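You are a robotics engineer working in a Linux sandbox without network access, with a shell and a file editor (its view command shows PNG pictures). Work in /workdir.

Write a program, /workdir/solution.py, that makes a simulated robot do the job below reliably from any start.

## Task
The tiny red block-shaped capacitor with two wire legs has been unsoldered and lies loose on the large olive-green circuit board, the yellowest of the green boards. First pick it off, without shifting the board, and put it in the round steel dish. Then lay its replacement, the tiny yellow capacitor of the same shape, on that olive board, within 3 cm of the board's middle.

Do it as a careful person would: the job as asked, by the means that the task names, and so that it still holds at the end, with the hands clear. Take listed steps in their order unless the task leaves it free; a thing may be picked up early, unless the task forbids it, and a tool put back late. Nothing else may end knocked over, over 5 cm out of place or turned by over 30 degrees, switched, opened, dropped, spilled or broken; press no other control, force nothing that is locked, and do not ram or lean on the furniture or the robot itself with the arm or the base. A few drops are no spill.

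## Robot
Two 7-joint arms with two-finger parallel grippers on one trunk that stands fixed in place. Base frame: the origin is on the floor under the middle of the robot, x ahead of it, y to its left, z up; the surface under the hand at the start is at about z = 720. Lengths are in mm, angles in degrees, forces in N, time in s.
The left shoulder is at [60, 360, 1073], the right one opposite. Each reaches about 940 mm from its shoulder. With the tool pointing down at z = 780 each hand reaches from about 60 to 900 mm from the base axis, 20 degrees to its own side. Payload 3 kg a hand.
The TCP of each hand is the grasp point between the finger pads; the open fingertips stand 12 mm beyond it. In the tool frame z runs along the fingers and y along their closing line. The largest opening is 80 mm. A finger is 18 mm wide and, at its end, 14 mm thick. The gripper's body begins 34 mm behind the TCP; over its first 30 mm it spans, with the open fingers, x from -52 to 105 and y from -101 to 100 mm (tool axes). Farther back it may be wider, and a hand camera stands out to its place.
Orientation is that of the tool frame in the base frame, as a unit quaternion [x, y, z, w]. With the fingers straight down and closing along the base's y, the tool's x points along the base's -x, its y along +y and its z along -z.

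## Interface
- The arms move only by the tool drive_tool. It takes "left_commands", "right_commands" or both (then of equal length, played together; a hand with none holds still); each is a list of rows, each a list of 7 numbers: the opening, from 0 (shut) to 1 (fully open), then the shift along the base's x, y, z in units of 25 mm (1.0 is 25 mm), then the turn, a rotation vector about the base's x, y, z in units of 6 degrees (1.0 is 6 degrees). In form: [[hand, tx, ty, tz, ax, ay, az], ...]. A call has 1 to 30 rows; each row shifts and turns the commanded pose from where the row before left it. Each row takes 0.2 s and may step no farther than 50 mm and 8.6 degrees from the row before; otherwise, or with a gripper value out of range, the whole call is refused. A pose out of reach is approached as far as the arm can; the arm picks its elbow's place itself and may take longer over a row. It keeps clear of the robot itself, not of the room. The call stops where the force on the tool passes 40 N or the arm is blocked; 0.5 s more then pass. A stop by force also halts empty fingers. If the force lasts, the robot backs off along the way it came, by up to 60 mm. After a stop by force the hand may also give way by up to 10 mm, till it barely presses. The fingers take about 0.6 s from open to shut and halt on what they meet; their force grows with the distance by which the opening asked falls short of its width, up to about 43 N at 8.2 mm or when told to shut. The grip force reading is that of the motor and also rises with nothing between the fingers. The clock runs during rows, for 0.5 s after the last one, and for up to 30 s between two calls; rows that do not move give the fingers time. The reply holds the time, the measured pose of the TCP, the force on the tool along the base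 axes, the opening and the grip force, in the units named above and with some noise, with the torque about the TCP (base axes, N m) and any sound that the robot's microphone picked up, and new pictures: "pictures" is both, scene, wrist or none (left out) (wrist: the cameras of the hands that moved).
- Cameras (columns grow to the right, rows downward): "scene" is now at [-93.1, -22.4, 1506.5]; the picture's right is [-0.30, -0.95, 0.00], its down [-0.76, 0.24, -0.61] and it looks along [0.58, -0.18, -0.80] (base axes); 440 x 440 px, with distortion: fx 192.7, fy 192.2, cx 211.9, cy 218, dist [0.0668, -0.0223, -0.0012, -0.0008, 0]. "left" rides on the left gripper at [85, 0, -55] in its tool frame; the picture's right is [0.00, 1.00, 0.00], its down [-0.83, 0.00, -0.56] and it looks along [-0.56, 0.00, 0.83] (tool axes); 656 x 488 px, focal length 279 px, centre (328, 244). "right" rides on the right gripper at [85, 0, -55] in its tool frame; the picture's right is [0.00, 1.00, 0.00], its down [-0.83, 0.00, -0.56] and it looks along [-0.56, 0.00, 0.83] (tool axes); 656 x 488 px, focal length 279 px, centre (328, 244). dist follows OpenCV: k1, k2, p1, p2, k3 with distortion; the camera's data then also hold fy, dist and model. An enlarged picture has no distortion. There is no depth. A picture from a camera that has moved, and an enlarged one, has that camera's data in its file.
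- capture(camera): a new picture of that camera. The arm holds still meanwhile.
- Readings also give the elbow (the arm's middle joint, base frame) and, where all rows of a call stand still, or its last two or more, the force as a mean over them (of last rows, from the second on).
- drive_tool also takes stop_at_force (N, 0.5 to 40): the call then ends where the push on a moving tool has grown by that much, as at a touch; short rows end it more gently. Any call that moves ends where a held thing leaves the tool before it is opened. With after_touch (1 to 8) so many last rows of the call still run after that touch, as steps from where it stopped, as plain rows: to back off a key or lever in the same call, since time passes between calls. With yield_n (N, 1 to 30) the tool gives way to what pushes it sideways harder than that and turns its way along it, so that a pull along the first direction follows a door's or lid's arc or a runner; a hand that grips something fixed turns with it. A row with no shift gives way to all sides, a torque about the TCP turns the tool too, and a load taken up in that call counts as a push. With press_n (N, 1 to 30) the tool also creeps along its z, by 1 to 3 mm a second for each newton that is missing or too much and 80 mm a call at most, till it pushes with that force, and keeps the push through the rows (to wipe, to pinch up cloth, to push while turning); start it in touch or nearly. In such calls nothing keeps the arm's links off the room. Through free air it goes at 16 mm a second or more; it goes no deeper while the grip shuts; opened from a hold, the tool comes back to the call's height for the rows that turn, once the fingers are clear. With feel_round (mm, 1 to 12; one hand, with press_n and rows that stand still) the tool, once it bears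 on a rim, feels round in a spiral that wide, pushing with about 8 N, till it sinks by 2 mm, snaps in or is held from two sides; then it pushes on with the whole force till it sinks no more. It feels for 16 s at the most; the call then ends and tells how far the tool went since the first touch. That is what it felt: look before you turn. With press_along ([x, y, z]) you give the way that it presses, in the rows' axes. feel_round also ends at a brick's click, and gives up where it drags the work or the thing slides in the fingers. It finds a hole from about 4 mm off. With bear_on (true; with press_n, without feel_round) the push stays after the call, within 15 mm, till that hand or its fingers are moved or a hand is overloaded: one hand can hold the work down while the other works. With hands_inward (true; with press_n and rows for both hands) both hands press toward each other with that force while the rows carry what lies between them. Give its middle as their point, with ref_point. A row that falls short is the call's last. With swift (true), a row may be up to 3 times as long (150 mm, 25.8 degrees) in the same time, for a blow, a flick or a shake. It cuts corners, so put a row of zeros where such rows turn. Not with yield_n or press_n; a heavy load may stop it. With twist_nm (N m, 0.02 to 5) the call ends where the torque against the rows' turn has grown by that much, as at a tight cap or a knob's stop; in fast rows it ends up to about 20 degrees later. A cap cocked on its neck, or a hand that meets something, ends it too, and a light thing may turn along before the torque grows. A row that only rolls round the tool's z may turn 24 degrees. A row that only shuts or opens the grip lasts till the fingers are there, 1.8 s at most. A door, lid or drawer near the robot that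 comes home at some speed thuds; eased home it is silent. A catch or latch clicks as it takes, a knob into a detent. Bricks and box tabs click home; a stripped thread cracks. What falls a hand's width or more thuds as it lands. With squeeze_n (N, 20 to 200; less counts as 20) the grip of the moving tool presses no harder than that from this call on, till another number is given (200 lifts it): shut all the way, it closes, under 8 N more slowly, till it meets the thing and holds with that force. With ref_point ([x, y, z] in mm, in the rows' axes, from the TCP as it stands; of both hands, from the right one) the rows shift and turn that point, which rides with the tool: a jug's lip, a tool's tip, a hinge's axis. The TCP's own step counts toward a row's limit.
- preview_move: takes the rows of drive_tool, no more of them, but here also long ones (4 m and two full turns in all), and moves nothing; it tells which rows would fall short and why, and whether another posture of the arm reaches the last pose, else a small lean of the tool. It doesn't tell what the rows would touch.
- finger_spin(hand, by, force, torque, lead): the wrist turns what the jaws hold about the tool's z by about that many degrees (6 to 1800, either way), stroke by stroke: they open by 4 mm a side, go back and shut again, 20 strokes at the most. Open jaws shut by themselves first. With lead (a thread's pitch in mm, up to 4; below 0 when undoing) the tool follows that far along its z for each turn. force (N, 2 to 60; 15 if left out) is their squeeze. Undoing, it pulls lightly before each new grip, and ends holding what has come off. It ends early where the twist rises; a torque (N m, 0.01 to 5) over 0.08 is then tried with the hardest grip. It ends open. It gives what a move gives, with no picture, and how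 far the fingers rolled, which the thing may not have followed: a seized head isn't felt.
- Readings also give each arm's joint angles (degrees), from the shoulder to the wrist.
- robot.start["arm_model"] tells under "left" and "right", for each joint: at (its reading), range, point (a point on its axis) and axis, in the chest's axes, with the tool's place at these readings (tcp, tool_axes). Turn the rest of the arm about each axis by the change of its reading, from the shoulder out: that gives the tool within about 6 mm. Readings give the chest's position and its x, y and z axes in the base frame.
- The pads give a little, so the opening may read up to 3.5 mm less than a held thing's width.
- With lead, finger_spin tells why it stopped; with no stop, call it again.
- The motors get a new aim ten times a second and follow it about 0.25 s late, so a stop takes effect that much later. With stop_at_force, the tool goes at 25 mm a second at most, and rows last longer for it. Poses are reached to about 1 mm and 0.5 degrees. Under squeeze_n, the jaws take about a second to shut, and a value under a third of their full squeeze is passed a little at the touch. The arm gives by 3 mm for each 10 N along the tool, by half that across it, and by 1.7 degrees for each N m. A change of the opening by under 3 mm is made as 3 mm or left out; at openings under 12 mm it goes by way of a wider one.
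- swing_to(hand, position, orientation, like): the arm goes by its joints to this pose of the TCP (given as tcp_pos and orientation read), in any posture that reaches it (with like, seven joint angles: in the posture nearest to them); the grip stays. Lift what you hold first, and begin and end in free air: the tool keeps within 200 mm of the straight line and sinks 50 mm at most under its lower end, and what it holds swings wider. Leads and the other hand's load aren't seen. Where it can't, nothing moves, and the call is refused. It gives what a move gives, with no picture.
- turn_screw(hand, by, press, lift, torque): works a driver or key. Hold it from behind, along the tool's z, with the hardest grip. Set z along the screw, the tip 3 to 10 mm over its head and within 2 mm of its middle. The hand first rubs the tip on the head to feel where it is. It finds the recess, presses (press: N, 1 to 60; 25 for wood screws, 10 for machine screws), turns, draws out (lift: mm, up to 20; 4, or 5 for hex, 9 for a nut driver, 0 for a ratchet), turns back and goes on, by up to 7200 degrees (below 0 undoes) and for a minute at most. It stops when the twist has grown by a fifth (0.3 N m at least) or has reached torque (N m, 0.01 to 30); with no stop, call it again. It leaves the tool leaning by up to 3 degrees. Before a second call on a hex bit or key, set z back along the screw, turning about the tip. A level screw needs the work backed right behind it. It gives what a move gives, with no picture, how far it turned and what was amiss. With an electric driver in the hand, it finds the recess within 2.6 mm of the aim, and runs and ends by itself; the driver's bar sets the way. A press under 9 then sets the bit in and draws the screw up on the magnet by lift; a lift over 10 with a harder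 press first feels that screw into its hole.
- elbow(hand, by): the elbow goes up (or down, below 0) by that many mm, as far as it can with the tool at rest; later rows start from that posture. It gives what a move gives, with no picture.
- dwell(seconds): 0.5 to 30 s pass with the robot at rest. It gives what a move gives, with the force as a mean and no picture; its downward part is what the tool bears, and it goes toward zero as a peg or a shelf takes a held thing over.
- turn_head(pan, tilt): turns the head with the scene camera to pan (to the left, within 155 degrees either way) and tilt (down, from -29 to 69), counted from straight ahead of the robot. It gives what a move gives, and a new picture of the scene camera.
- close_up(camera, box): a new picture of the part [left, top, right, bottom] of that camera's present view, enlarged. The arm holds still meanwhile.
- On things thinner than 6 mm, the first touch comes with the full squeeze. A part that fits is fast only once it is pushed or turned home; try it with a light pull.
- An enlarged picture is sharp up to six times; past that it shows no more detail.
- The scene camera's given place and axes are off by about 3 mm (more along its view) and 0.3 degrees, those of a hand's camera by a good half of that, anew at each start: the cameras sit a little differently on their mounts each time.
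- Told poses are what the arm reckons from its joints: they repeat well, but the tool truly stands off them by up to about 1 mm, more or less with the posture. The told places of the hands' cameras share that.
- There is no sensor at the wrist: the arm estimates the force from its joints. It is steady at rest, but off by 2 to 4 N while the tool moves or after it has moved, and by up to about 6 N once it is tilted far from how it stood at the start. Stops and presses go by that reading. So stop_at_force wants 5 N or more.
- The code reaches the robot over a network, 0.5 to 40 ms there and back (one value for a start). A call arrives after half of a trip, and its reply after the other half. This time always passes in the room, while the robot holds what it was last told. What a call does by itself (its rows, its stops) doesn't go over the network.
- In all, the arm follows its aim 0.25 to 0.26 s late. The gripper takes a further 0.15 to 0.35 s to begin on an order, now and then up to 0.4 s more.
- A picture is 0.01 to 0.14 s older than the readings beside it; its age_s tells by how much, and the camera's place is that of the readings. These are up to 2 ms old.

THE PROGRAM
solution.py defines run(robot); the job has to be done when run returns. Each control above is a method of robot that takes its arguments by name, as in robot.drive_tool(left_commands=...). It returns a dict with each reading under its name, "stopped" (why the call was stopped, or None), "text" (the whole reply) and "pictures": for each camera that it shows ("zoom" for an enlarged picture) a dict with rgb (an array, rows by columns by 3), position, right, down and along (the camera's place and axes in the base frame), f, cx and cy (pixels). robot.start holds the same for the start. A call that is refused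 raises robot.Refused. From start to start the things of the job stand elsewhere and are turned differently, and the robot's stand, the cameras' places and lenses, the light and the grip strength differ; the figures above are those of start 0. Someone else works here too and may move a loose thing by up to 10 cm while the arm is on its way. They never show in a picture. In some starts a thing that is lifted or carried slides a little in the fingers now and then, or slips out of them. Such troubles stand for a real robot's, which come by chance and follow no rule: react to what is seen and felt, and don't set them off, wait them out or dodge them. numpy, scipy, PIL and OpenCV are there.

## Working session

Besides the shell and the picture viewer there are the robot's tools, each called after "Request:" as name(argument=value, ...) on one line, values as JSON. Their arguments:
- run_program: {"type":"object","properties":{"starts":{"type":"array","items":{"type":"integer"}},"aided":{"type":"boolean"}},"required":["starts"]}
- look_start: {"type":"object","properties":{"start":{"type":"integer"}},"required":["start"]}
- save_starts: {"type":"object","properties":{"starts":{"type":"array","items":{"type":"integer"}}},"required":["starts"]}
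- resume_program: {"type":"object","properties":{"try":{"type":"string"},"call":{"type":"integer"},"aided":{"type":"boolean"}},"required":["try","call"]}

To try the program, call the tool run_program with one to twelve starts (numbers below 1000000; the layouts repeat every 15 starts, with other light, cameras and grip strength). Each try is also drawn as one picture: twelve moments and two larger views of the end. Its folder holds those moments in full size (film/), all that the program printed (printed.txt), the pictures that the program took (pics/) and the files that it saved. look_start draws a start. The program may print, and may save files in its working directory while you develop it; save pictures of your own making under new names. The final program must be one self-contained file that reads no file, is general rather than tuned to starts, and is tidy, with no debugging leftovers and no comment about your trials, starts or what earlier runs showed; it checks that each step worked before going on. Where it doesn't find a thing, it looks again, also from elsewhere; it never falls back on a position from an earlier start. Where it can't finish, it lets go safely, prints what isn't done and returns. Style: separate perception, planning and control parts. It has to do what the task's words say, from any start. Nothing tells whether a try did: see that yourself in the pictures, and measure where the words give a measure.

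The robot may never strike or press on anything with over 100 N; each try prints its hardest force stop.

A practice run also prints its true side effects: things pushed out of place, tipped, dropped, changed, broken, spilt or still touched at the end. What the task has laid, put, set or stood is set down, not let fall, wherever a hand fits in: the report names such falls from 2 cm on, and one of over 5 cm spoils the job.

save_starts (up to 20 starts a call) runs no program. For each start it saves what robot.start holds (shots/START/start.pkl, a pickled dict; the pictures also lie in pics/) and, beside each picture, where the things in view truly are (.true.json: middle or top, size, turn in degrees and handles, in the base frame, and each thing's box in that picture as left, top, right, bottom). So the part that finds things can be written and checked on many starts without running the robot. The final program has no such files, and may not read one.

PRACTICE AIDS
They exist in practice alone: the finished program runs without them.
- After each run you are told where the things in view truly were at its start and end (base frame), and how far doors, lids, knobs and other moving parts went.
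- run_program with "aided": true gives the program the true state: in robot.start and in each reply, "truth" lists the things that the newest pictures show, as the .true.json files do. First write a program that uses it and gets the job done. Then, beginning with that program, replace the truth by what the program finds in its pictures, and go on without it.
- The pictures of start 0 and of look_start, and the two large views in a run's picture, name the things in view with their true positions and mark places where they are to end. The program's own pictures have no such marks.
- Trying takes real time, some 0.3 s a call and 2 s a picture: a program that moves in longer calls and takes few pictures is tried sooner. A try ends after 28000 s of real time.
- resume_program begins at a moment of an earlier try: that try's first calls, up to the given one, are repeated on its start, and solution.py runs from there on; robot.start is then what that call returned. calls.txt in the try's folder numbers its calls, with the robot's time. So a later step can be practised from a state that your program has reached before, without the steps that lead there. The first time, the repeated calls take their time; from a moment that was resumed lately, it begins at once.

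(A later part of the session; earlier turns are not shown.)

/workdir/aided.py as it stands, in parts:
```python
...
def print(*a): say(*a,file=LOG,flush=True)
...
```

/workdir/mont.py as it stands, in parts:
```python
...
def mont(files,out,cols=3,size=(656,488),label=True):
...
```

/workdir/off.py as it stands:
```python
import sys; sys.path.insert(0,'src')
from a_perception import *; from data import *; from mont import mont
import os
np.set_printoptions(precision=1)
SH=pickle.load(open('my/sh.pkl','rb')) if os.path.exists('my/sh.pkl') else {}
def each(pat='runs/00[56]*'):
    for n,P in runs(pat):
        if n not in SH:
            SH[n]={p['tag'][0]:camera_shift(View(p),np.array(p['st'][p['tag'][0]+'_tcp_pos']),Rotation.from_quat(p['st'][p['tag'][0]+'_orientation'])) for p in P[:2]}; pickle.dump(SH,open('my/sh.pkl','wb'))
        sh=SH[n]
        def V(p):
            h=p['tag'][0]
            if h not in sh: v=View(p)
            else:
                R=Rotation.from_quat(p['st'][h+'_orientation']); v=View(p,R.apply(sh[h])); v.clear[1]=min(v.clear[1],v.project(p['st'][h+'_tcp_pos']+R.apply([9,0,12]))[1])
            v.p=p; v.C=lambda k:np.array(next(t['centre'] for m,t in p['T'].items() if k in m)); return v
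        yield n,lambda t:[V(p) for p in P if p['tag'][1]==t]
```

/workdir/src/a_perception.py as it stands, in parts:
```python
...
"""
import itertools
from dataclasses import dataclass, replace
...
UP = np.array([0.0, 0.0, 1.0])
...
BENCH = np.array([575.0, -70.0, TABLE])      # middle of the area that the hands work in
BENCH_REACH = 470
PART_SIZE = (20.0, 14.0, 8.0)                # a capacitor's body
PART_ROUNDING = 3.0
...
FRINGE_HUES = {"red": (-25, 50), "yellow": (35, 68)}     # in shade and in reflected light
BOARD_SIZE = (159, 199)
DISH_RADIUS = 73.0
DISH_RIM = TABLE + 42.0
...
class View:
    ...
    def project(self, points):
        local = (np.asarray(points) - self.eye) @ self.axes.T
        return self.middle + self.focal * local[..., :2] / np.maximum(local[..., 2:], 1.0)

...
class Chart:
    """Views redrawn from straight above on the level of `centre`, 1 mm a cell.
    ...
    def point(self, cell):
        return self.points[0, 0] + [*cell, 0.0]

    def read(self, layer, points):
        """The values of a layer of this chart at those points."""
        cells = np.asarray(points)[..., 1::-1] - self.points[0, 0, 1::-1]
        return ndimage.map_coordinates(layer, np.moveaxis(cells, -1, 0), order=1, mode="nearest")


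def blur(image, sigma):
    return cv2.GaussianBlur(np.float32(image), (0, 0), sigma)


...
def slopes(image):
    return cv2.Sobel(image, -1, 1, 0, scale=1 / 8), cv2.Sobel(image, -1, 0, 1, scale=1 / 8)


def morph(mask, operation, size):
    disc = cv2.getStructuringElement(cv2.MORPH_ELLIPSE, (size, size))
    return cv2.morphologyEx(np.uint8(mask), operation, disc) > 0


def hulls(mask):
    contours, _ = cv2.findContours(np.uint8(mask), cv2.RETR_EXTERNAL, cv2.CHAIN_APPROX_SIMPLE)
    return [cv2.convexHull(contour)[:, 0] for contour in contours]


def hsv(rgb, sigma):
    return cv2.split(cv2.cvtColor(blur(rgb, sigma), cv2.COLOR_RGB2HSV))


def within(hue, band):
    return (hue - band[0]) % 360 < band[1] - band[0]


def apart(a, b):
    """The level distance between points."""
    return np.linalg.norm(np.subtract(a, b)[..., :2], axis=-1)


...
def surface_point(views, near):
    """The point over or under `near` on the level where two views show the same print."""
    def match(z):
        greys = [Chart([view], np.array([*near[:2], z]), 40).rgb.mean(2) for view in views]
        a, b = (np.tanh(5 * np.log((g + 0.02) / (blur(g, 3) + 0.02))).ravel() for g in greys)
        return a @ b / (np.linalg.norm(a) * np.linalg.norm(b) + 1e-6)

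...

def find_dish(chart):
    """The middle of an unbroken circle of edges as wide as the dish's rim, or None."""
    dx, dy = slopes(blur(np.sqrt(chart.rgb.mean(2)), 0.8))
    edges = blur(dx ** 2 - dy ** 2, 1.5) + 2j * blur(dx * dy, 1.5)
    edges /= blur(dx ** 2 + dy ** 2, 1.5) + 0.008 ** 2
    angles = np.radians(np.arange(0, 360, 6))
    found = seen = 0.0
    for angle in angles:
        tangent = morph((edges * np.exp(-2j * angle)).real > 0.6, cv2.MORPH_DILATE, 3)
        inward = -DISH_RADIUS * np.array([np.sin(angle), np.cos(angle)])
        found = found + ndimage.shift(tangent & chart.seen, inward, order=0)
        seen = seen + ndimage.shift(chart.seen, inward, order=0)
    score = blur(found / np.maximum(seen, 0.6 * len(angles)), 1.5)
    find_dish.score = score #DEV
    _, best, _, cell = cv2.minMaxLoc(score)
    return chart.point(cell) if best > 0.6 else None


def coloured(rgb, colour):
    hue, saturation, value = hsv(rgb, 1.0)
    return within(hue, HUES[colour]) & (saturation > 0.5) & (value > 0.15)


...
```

View /workdir/my/a.png

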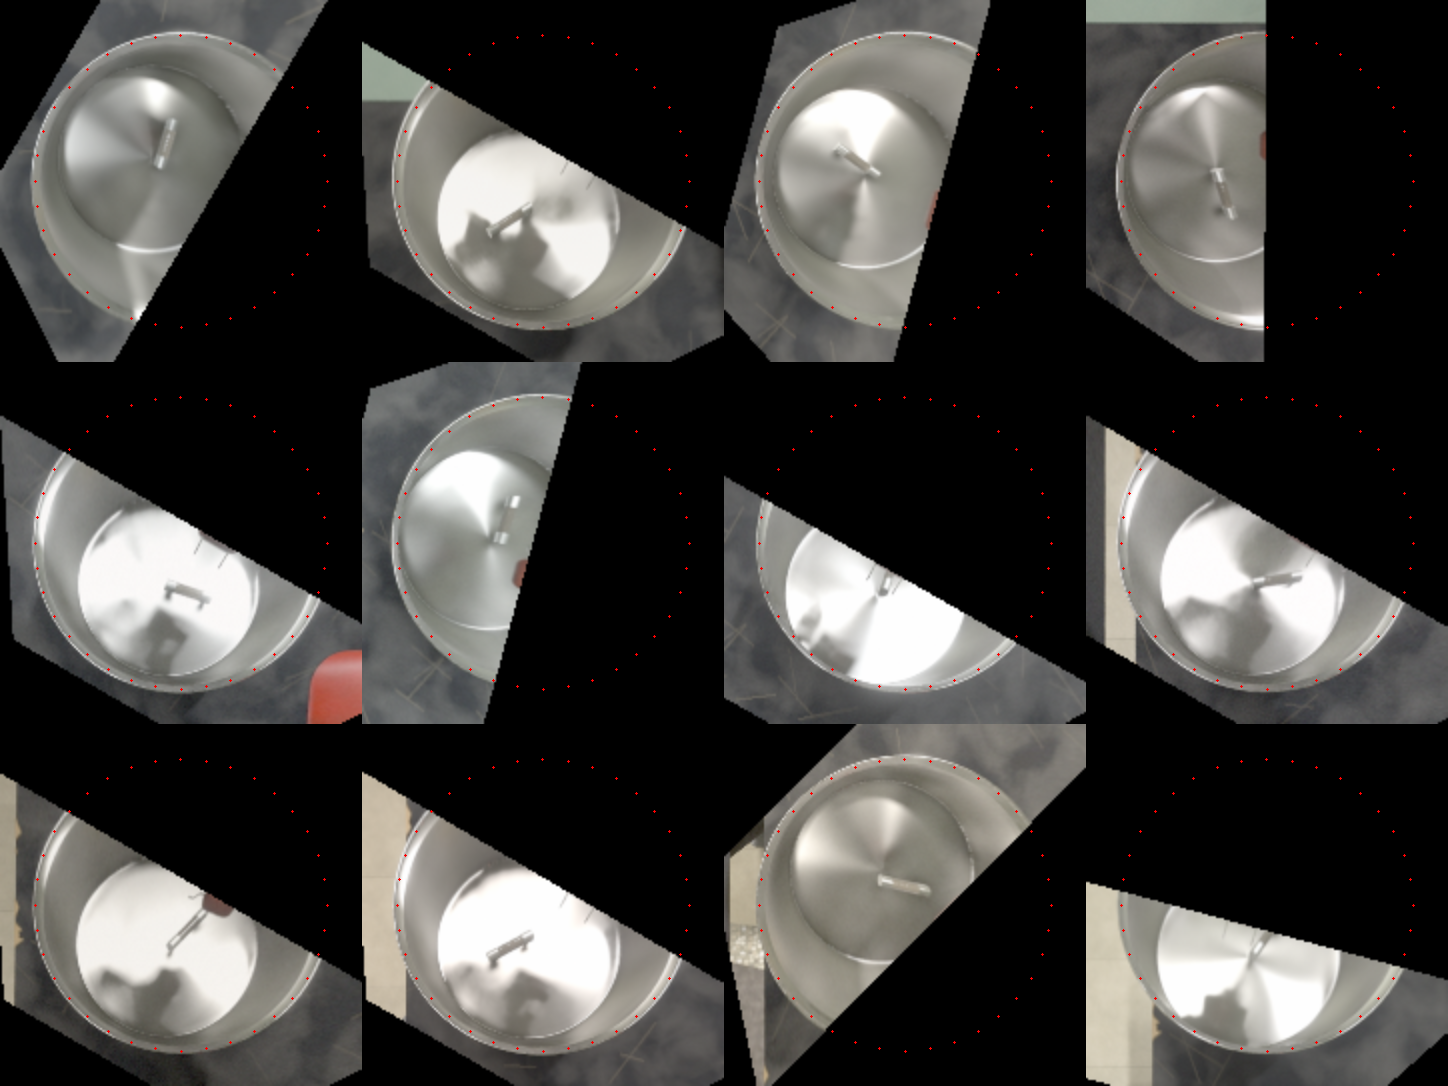

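```bash
cd /workdir && python3 - <<'E'
s=open('src/a_perception.py').read()
a=s.index('def find_dish'); b=s.index('def coloured')
s=s[:a]+'''def find_dish(chart, share=0.42):
    """The middle of the dish's rim, or None unless edges run along that share of its circle."""
    dx, dy = slopes(blur(np.sqrt(chart.rgb.mean(2)), 0.8))
    edges = (dx + 1j * dy) ** 2 / (dx ** 2 + dy ** 2 + 0.012 ** 2) * chart.seen
    steps = np.arange(-round(DISH_RADIUS) - 6, round(DISH_RADIUS) + 7)
    spokes = steps + 1j * steps[:, None]
    ring = np.exp(-0.5 * ((np.abs(spokes) - DISH_RADIUS) / 1.5) ** 2)
    ring = ring / ring.sum() * np.exp(2j * np.angle(spokes))
    score = sum(cv2.filter2D(np.float32(part(edges)), -1, np.float32(part(ring)),
                             borderType=cv2.BORDER_CONSTANT) for part in (np.real, np.imag))
    _, best, _, cell = cv2.minMaxLoc(score)
    find_dish.score = score #DEV
    return chart.point(cell) if best > share else None


'''+s[b:]
s=s.replace('DISH_RADIUS = 73.0','DISH_RADIUS = 74.5')
s+='''

def clutter(chart):
    """1 where a chart differs from its prevailing colour by more than a shadow would, else 0."""
    tone = np.log(blur(chart.rgb, 1.0) + 0.08)
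    tone -= np.median(tone[chart.seen], axis=0)
    odd = (np.ptp(tone, axis=2) > 0.45) | (tone.mean(2) > 0.7)
    return np.float32(morph(odd & chart.seen, cv2.MORPH_OPEN, 5))


def small_things(chart):
    """Near 1 on small sharp things, 0 on soft reflections, and between where nothing is seen."""
    grey = np.uint8(255 * np.sqrt(chart.rgb.mean(2)))
    detail = np.minimum(cv2.absdiff(grey, cv2.medianBlur(grey, 17)) / 16, 1) ** 2
    return np.where(chart.seen, blur(detail, 1.0), 0.3)


@dataclass
class Part:
    """A capacitor's body: `size` is its length (along `yaw`), its width and its height."""
    centre: np.ndarray
    yaw: float
    size: tuple

    @property
    def foot(self):
        return self.centre - UP * self.size[2] / 2


def outline_planes(view, colour, near):
    """Planes through the camera that touch the coloured thing at `near` all round, or None."""
    aim, scale = view.project(near), view.scale(near)
    solid = morph(coloured(view.rgb, colour), cv2.MORPH_CLOSE, 5)
    found = [hull for hull in hulls(solid) if cv2.contourArea(hull) > 50 * scale ** 2]
    if not found:
        return None
    hull = max(found, key=lambda hull: cv2.pointPolygonTest(hull, tuple(aim), True))
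    core = cv2.fillConvexPoly(np.zeros(solid.shape, np.uint8), hull, 1) > 0
    hue, saturation, value = hsv(view.rgb, 1.2)
    fringe = within(hue, FRINGE_HUES[colour]) & (saturation > 0.3) & (saturation * value > 0.05)
    fringe &= ndimage.distance_transform_edt(~core) < 0.2 * np.sqrt(core.sum())
    found = hulls(morph(core | fringe, cv2.MORPH_OPEN, 21))
    if not found:
        return None
    angles = np.radians(np.arange(0, 360, 10))
    outward = np.c_[np.cos(angles), np.sin(angles)]
    extent = ((max(found, key=cv2.contourArea) - view.middle) @ outward.T).max(0) + 0.5
    normals = np.c_[outward, -extent / view.focal] @ view.axes
    normals /= np.linalg.norm(normals, axis=1, keepdims=True)
    return np.c_[normals, normals @ view.eye]


def fit_part(planes, near):
    """The capacitor, on any of its faces, that these planes touch; None for another shape."""
    normals, offsets = planes[:, :3], planes[:, 3]

    def gaps(unknowns, size):
        *centre, yaw, margin = unknowns
        axes = Rotation.from_euler("z", yaw, degrees=True).as_matrix()
        extent = np.abs(normals @ axes) @ (np.array(size) / 2 - PART_ROUNDING) + PART_ROUNDING
        return normals @ centre + extent + margin - offsets

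    fits = [(optimize.least_squares(gaps, [*near, yaw, 0], args=(size,), loss="soft_l1",
                                    f_scale=0.15), size)
            for size in itertools.permutations(PART_SIZE) if size[0] > size[1]
            for yaw in (20, 80, 140)]
    fit, size = min(fits, key=lambda pair: pair[0].cost)
    *centre, yaw, margin = fit.x
    fit_part.info = (round(margin,2), round(np.abs(fit.fun).mean(),2)) #DEV
    if np.abs(fit.fun).mean() > 0.8 or not -1.0 < margin < 1.8:
        return None
    return Part(np.array(centre), yaw % 180, size)
'''
open('src/a_perception.py','w').write(s)
E
cat > t12.py <<'E'
from off import *
def second():
    s=find_dish.score.copy(); _,b,_,cell=cv2.minMaxLoc(s); cv2.circle(s,cell,60,0,-1); return '%.2f/%.2f'%(b,s.max())
ims=[];im2=[]
def over(c,l): return np.hstack([np.uint8(np.sqrt(c.rgb)*255)[...,::-1],np.uint8(np.dstack([l]*3)*255)])
for n,G in each():
    v=G('firsttile'); d=v[-1].C('dish'); fd=find_dish(Chart(v,BENCH+42*UP,BENCH_REACH)); print(n,(fd-d)[:2],second(),end=' ')
    if G('destlow'):
        c=Chart(v,BENCH+15*UP,BENCH_REACH); im2.append(over(c,clutter(c)))
        v=G('destlow')[:1]; f=find_dish(Chart(v,fd,180),.2); print((f-d)[:2],second(),end=' ')
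        c=Chart(v,f-25*UP,70); ims.append(over(c,small_things(c)))
        v=G('laidfar')[:1]; f=find_dish(Chart(v,fd,250),.2); print((f-v[0].C('dish'))[:2],second(),end=' ')
        v=G('capfar')[:1]; c=Chart(v,v[0].C('red film'),70); ims.append(over(c,clutter(c)))
        v=G('destlow')[-1:]; c=Chart(v,v[0].C('olive')+18*UP,70); ims.append(over(c,clutter(c)))
    print()
mont(ims,'my/a.png',6,(282,141)); mont(im2,'my/b.png',3,(600,300))
E
python3 t12.py
```

```text
005_start1 [-9. -6.] 0.78/0.35 
005_start2 [5. 0.] 0.82/0.33 
006_start3 [ 0. -1.] 0.79/0.36 [-1.  0.] 0.42/0.07 [0. 1.] 0.82/0.15 
006_start4 [-2.  5.] 0.78/0.30 [-1.  0.] 0.42/0.08 [0. 0.] 0.73/0.22 
006_start5 [-6. -7.] 0.73/0.35 [-1.  0.] 0.43/0.07 [ 0. -1.] 0.80/0.13 
005_start6 [ 0. -4.] 0.71/0.36 
006_start6 [ 0. -4.] 0.71/0.36 [-1.  0.] 0.38/0.07 [0. 0.] 0.79/0.10 
005_start7 [ 1. -5.] 0.75/0.24 
006_start8 [-9.  3.] 0.85/0.35 [0. 0.] 0.42/0.08 [1. 0.] 0.80/0.13 
006_start9 [-7.  4.] 0.82/0.36 [-1. -1.] 0.37/0.11 [0. 0.] 0.80/0.16 
006_start10 [-3. -3.] 0.81/0.34 [0. 1.] 0.34/0.07 [1. 0.] 0.76/0.17 
006_start11 [ 3. -2.] 0.80/0.36 [0. 0.] 0.37/0.10 [-1.  0.] 0.73/0.14 
006_start12 [0. 6.] 0.78/0.25 [0. 0.] 0.41/0.09 [1. 0.] 0.75/0.13 
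006_start13 [-5.  2.] 0.80/0.32 [0. 1.] 0.37/0.08 [0. 0.] 0.79/0.13 
006_start14 [-5. -2.] 0.83/0.34 [0. 0.] 0.37/0.08 [0. 0.] 0.80/0.17 
006_start15 [ 2. -4.] 0.78/0.34 [0. 0.] 0.34/0.10 [ 2. -1.] 0.73/0.17 
```

View /workdir/my/a.png

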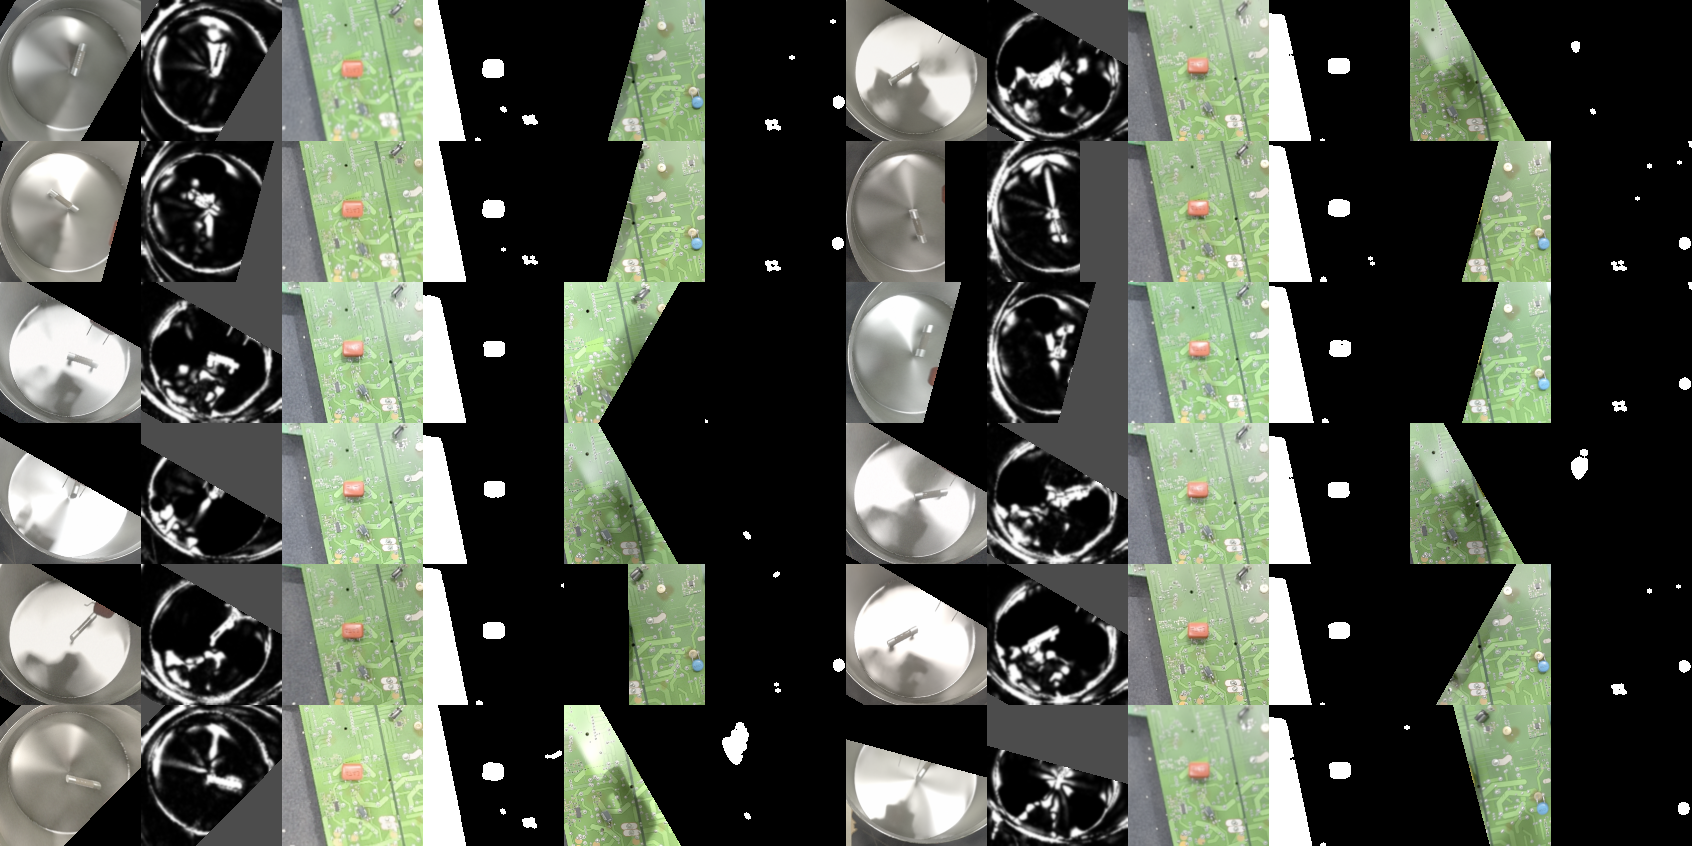

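View /workdir/my/b.png

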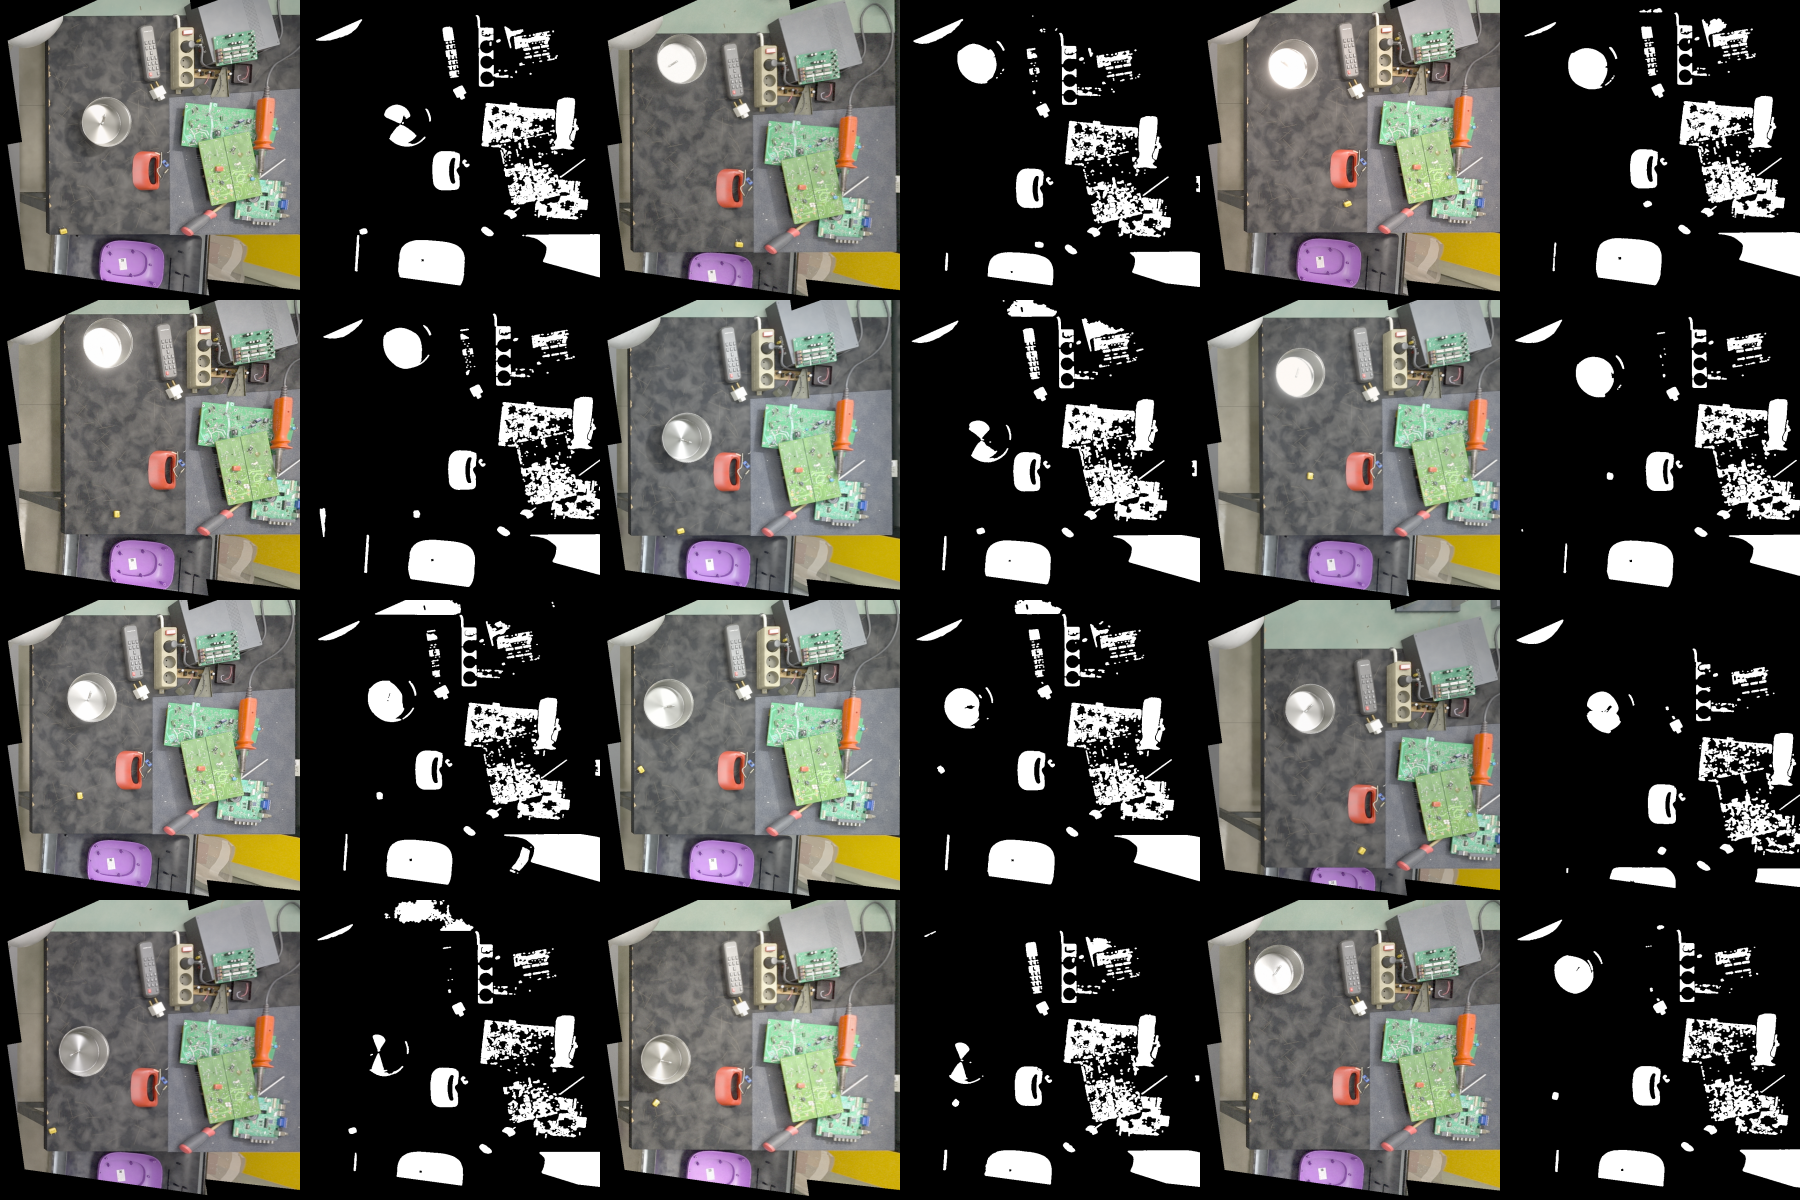

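```bash
cd /workdir && python3 - <<'E'
s=open('src/a_perception.py').read()
a=s.index('def small_things'); b=s.index('@dataclass\nclass Part')
s=s[:a]+'''def relief(views, centre):
    """A chart, and a layer that nears 1 where two views disagree: there things stand out."""
    charts = [Chart([view], centre, 60) for view in views]
    a, b = (texture(chart) for chart in charts)
    return charts[0], (4 * blur((a - b) ** 2 * (charts[0].seen & charts[1].seen), 2.5) - 0.3).clip(0, 1)


def sharp_things(view, centre):
    """A chart, and a layer that nears 1 on things with sharp edges but not on soft reflections."""
    grey = np.sqrt(view.rgb)
    edges = copy.copy(view)
    edges.rgb = blur(np.abs(blur(grey, 0.9) - 2 * blur(grey, 1.5) + blur(grey, 1.92)), 3)
    chart = Chart([edges], centre, 60)
    detail = chart.rgb.mean(2)
    middle = chart.seen & (apart(chart.points, centre) < 0.55 * DISH_RADIUS)
    low, high = np.percentile(detail[middle], [50, 96])
    return chart, np.where(chart.seen, ((detail - low) / (high - low + 1e-6)).clip(0, 1) ** 2, 0.3)


def texture(chart):
    """The fine pattern of a chart, without light and shade."""
    grey = chart.rgb.mean(2) + 0.05
    return np.tanh(3 * np.log(blur(grey, 0.7) / blur(grey, 4)))


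'''+s[b:]
s=s.replace('import itertools','import copy\nimport itertools').replace('share=0.42','share=0.52')
s=s.replace('''        greys = [Chart([view], np.array([*near[:2], z]), 40).rgb.mean(2) for view in views]
        a, b = (np.tanh(5 * np.log((g + 0.02) / (blur(g, 3) + 0.02))).ravel() for g in greys)
''','''        a, b = (texture(Chart([view], np.array([*near[:2], z]), 40)).ravel() for view in views)
''')
open('src/a_perception.py','w').write(s)
E
cat > t12.py <<'E'
from off import *
ims=[];im2=[]
def over(c,l): return np.hstack([np.uint8(np.sqrt(c.rgb)*255)[...,::-1],np.uint8(np.dstack([l]*3)*255)])
for n,G in each('runs/006*'):
    v=G('destlow')[0]; d=v.C('dish'); d[2]=737
    ims.append(over(Chart([v],d,60),sharp_things(v,d)[1]))
    vs=[G('laidfar')[-1],G('laidfar2')[-1]]; b=surface_point(vs,vs[0].C('olive')-[25,0,0]); print(b[2],end=' ')
    im2.append(over(*relief(vs,b)))
mont(ims+im2,'my/a.png',6,(300,150))
E
python3 t12.py
```

```text
757.0 755.25 757.0 756.25 755.5 754.75 754.25 756.0 756.25 755.5 755.5 757.0 
```

View /workdir/my/a.png

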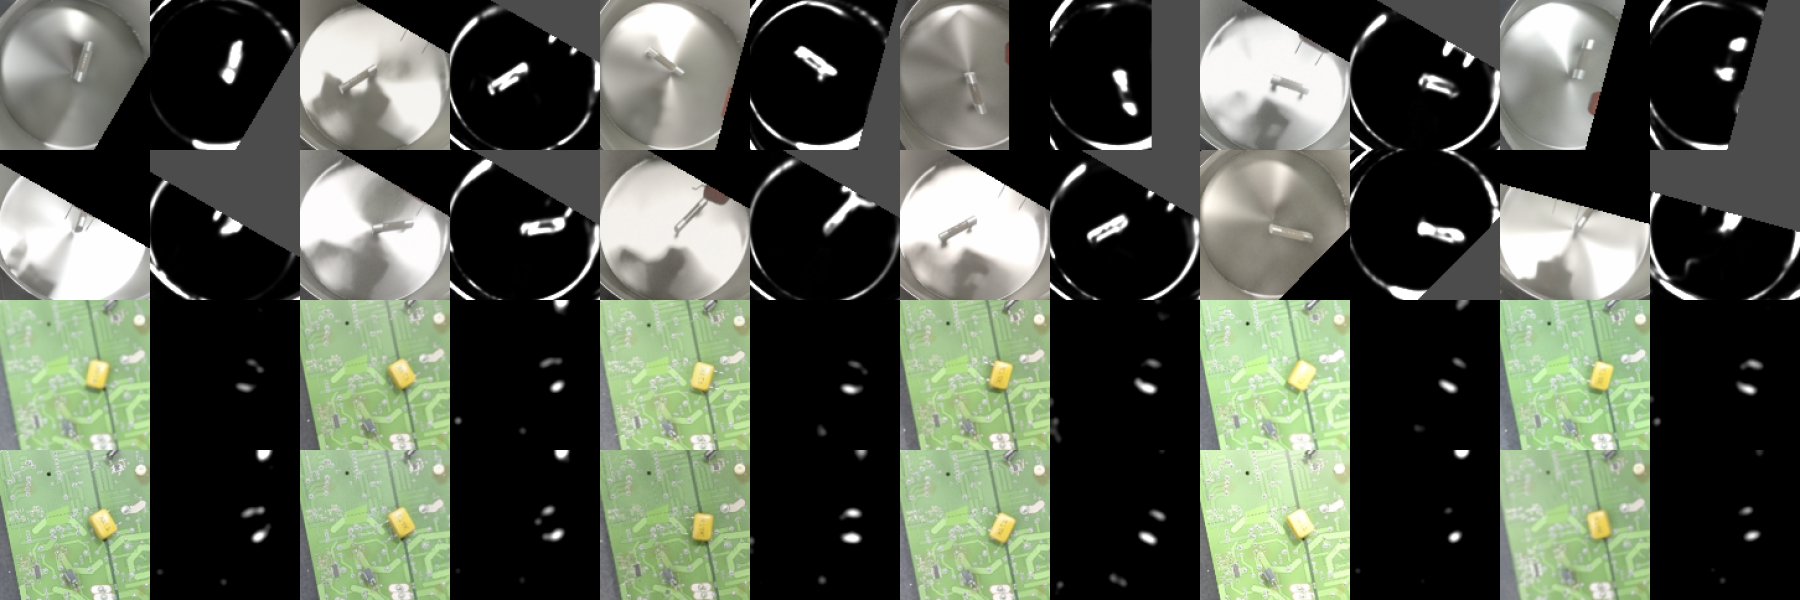

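```bash
cd /workdir && python3 - <<'E'
s=open('src/a_perception.py').read()
a=s.index('def relief'); b=s.index('def sharp_things')
s=s[:a]+'''def relief(views, centre):
    """A chart, and a layer that nears 1 where two views disagree: there things stand out."""
    charts = [Chart([view], centre, 60) for view in views]
    a, b = (texture(chart) for chart in charts)
    d=blur((a - b) ** 2 * (charts[0].seen & charts[1].seen), 2.5); e=blur(a*a+b*b,2.5)
    return charts[0], np.hstack([(15 * d - 0.5).clip(0, 1),(4*d/(e+0.06)-1).clip(0,1)])


'''+s[b:]
open('src/a_perception.py','w').write(s)
E
sed -i "s/mont(ims+im2,'my\/a.png',6,(300,150))/mont(im2,'my\/a.png',4,(450,150))/" t12.py; python3 t12.py
```

```text
757.0 755.25 757.0 756.25 755.5 754.75 754.25 756.0 756.25 755.5 755.5 757.0 
```

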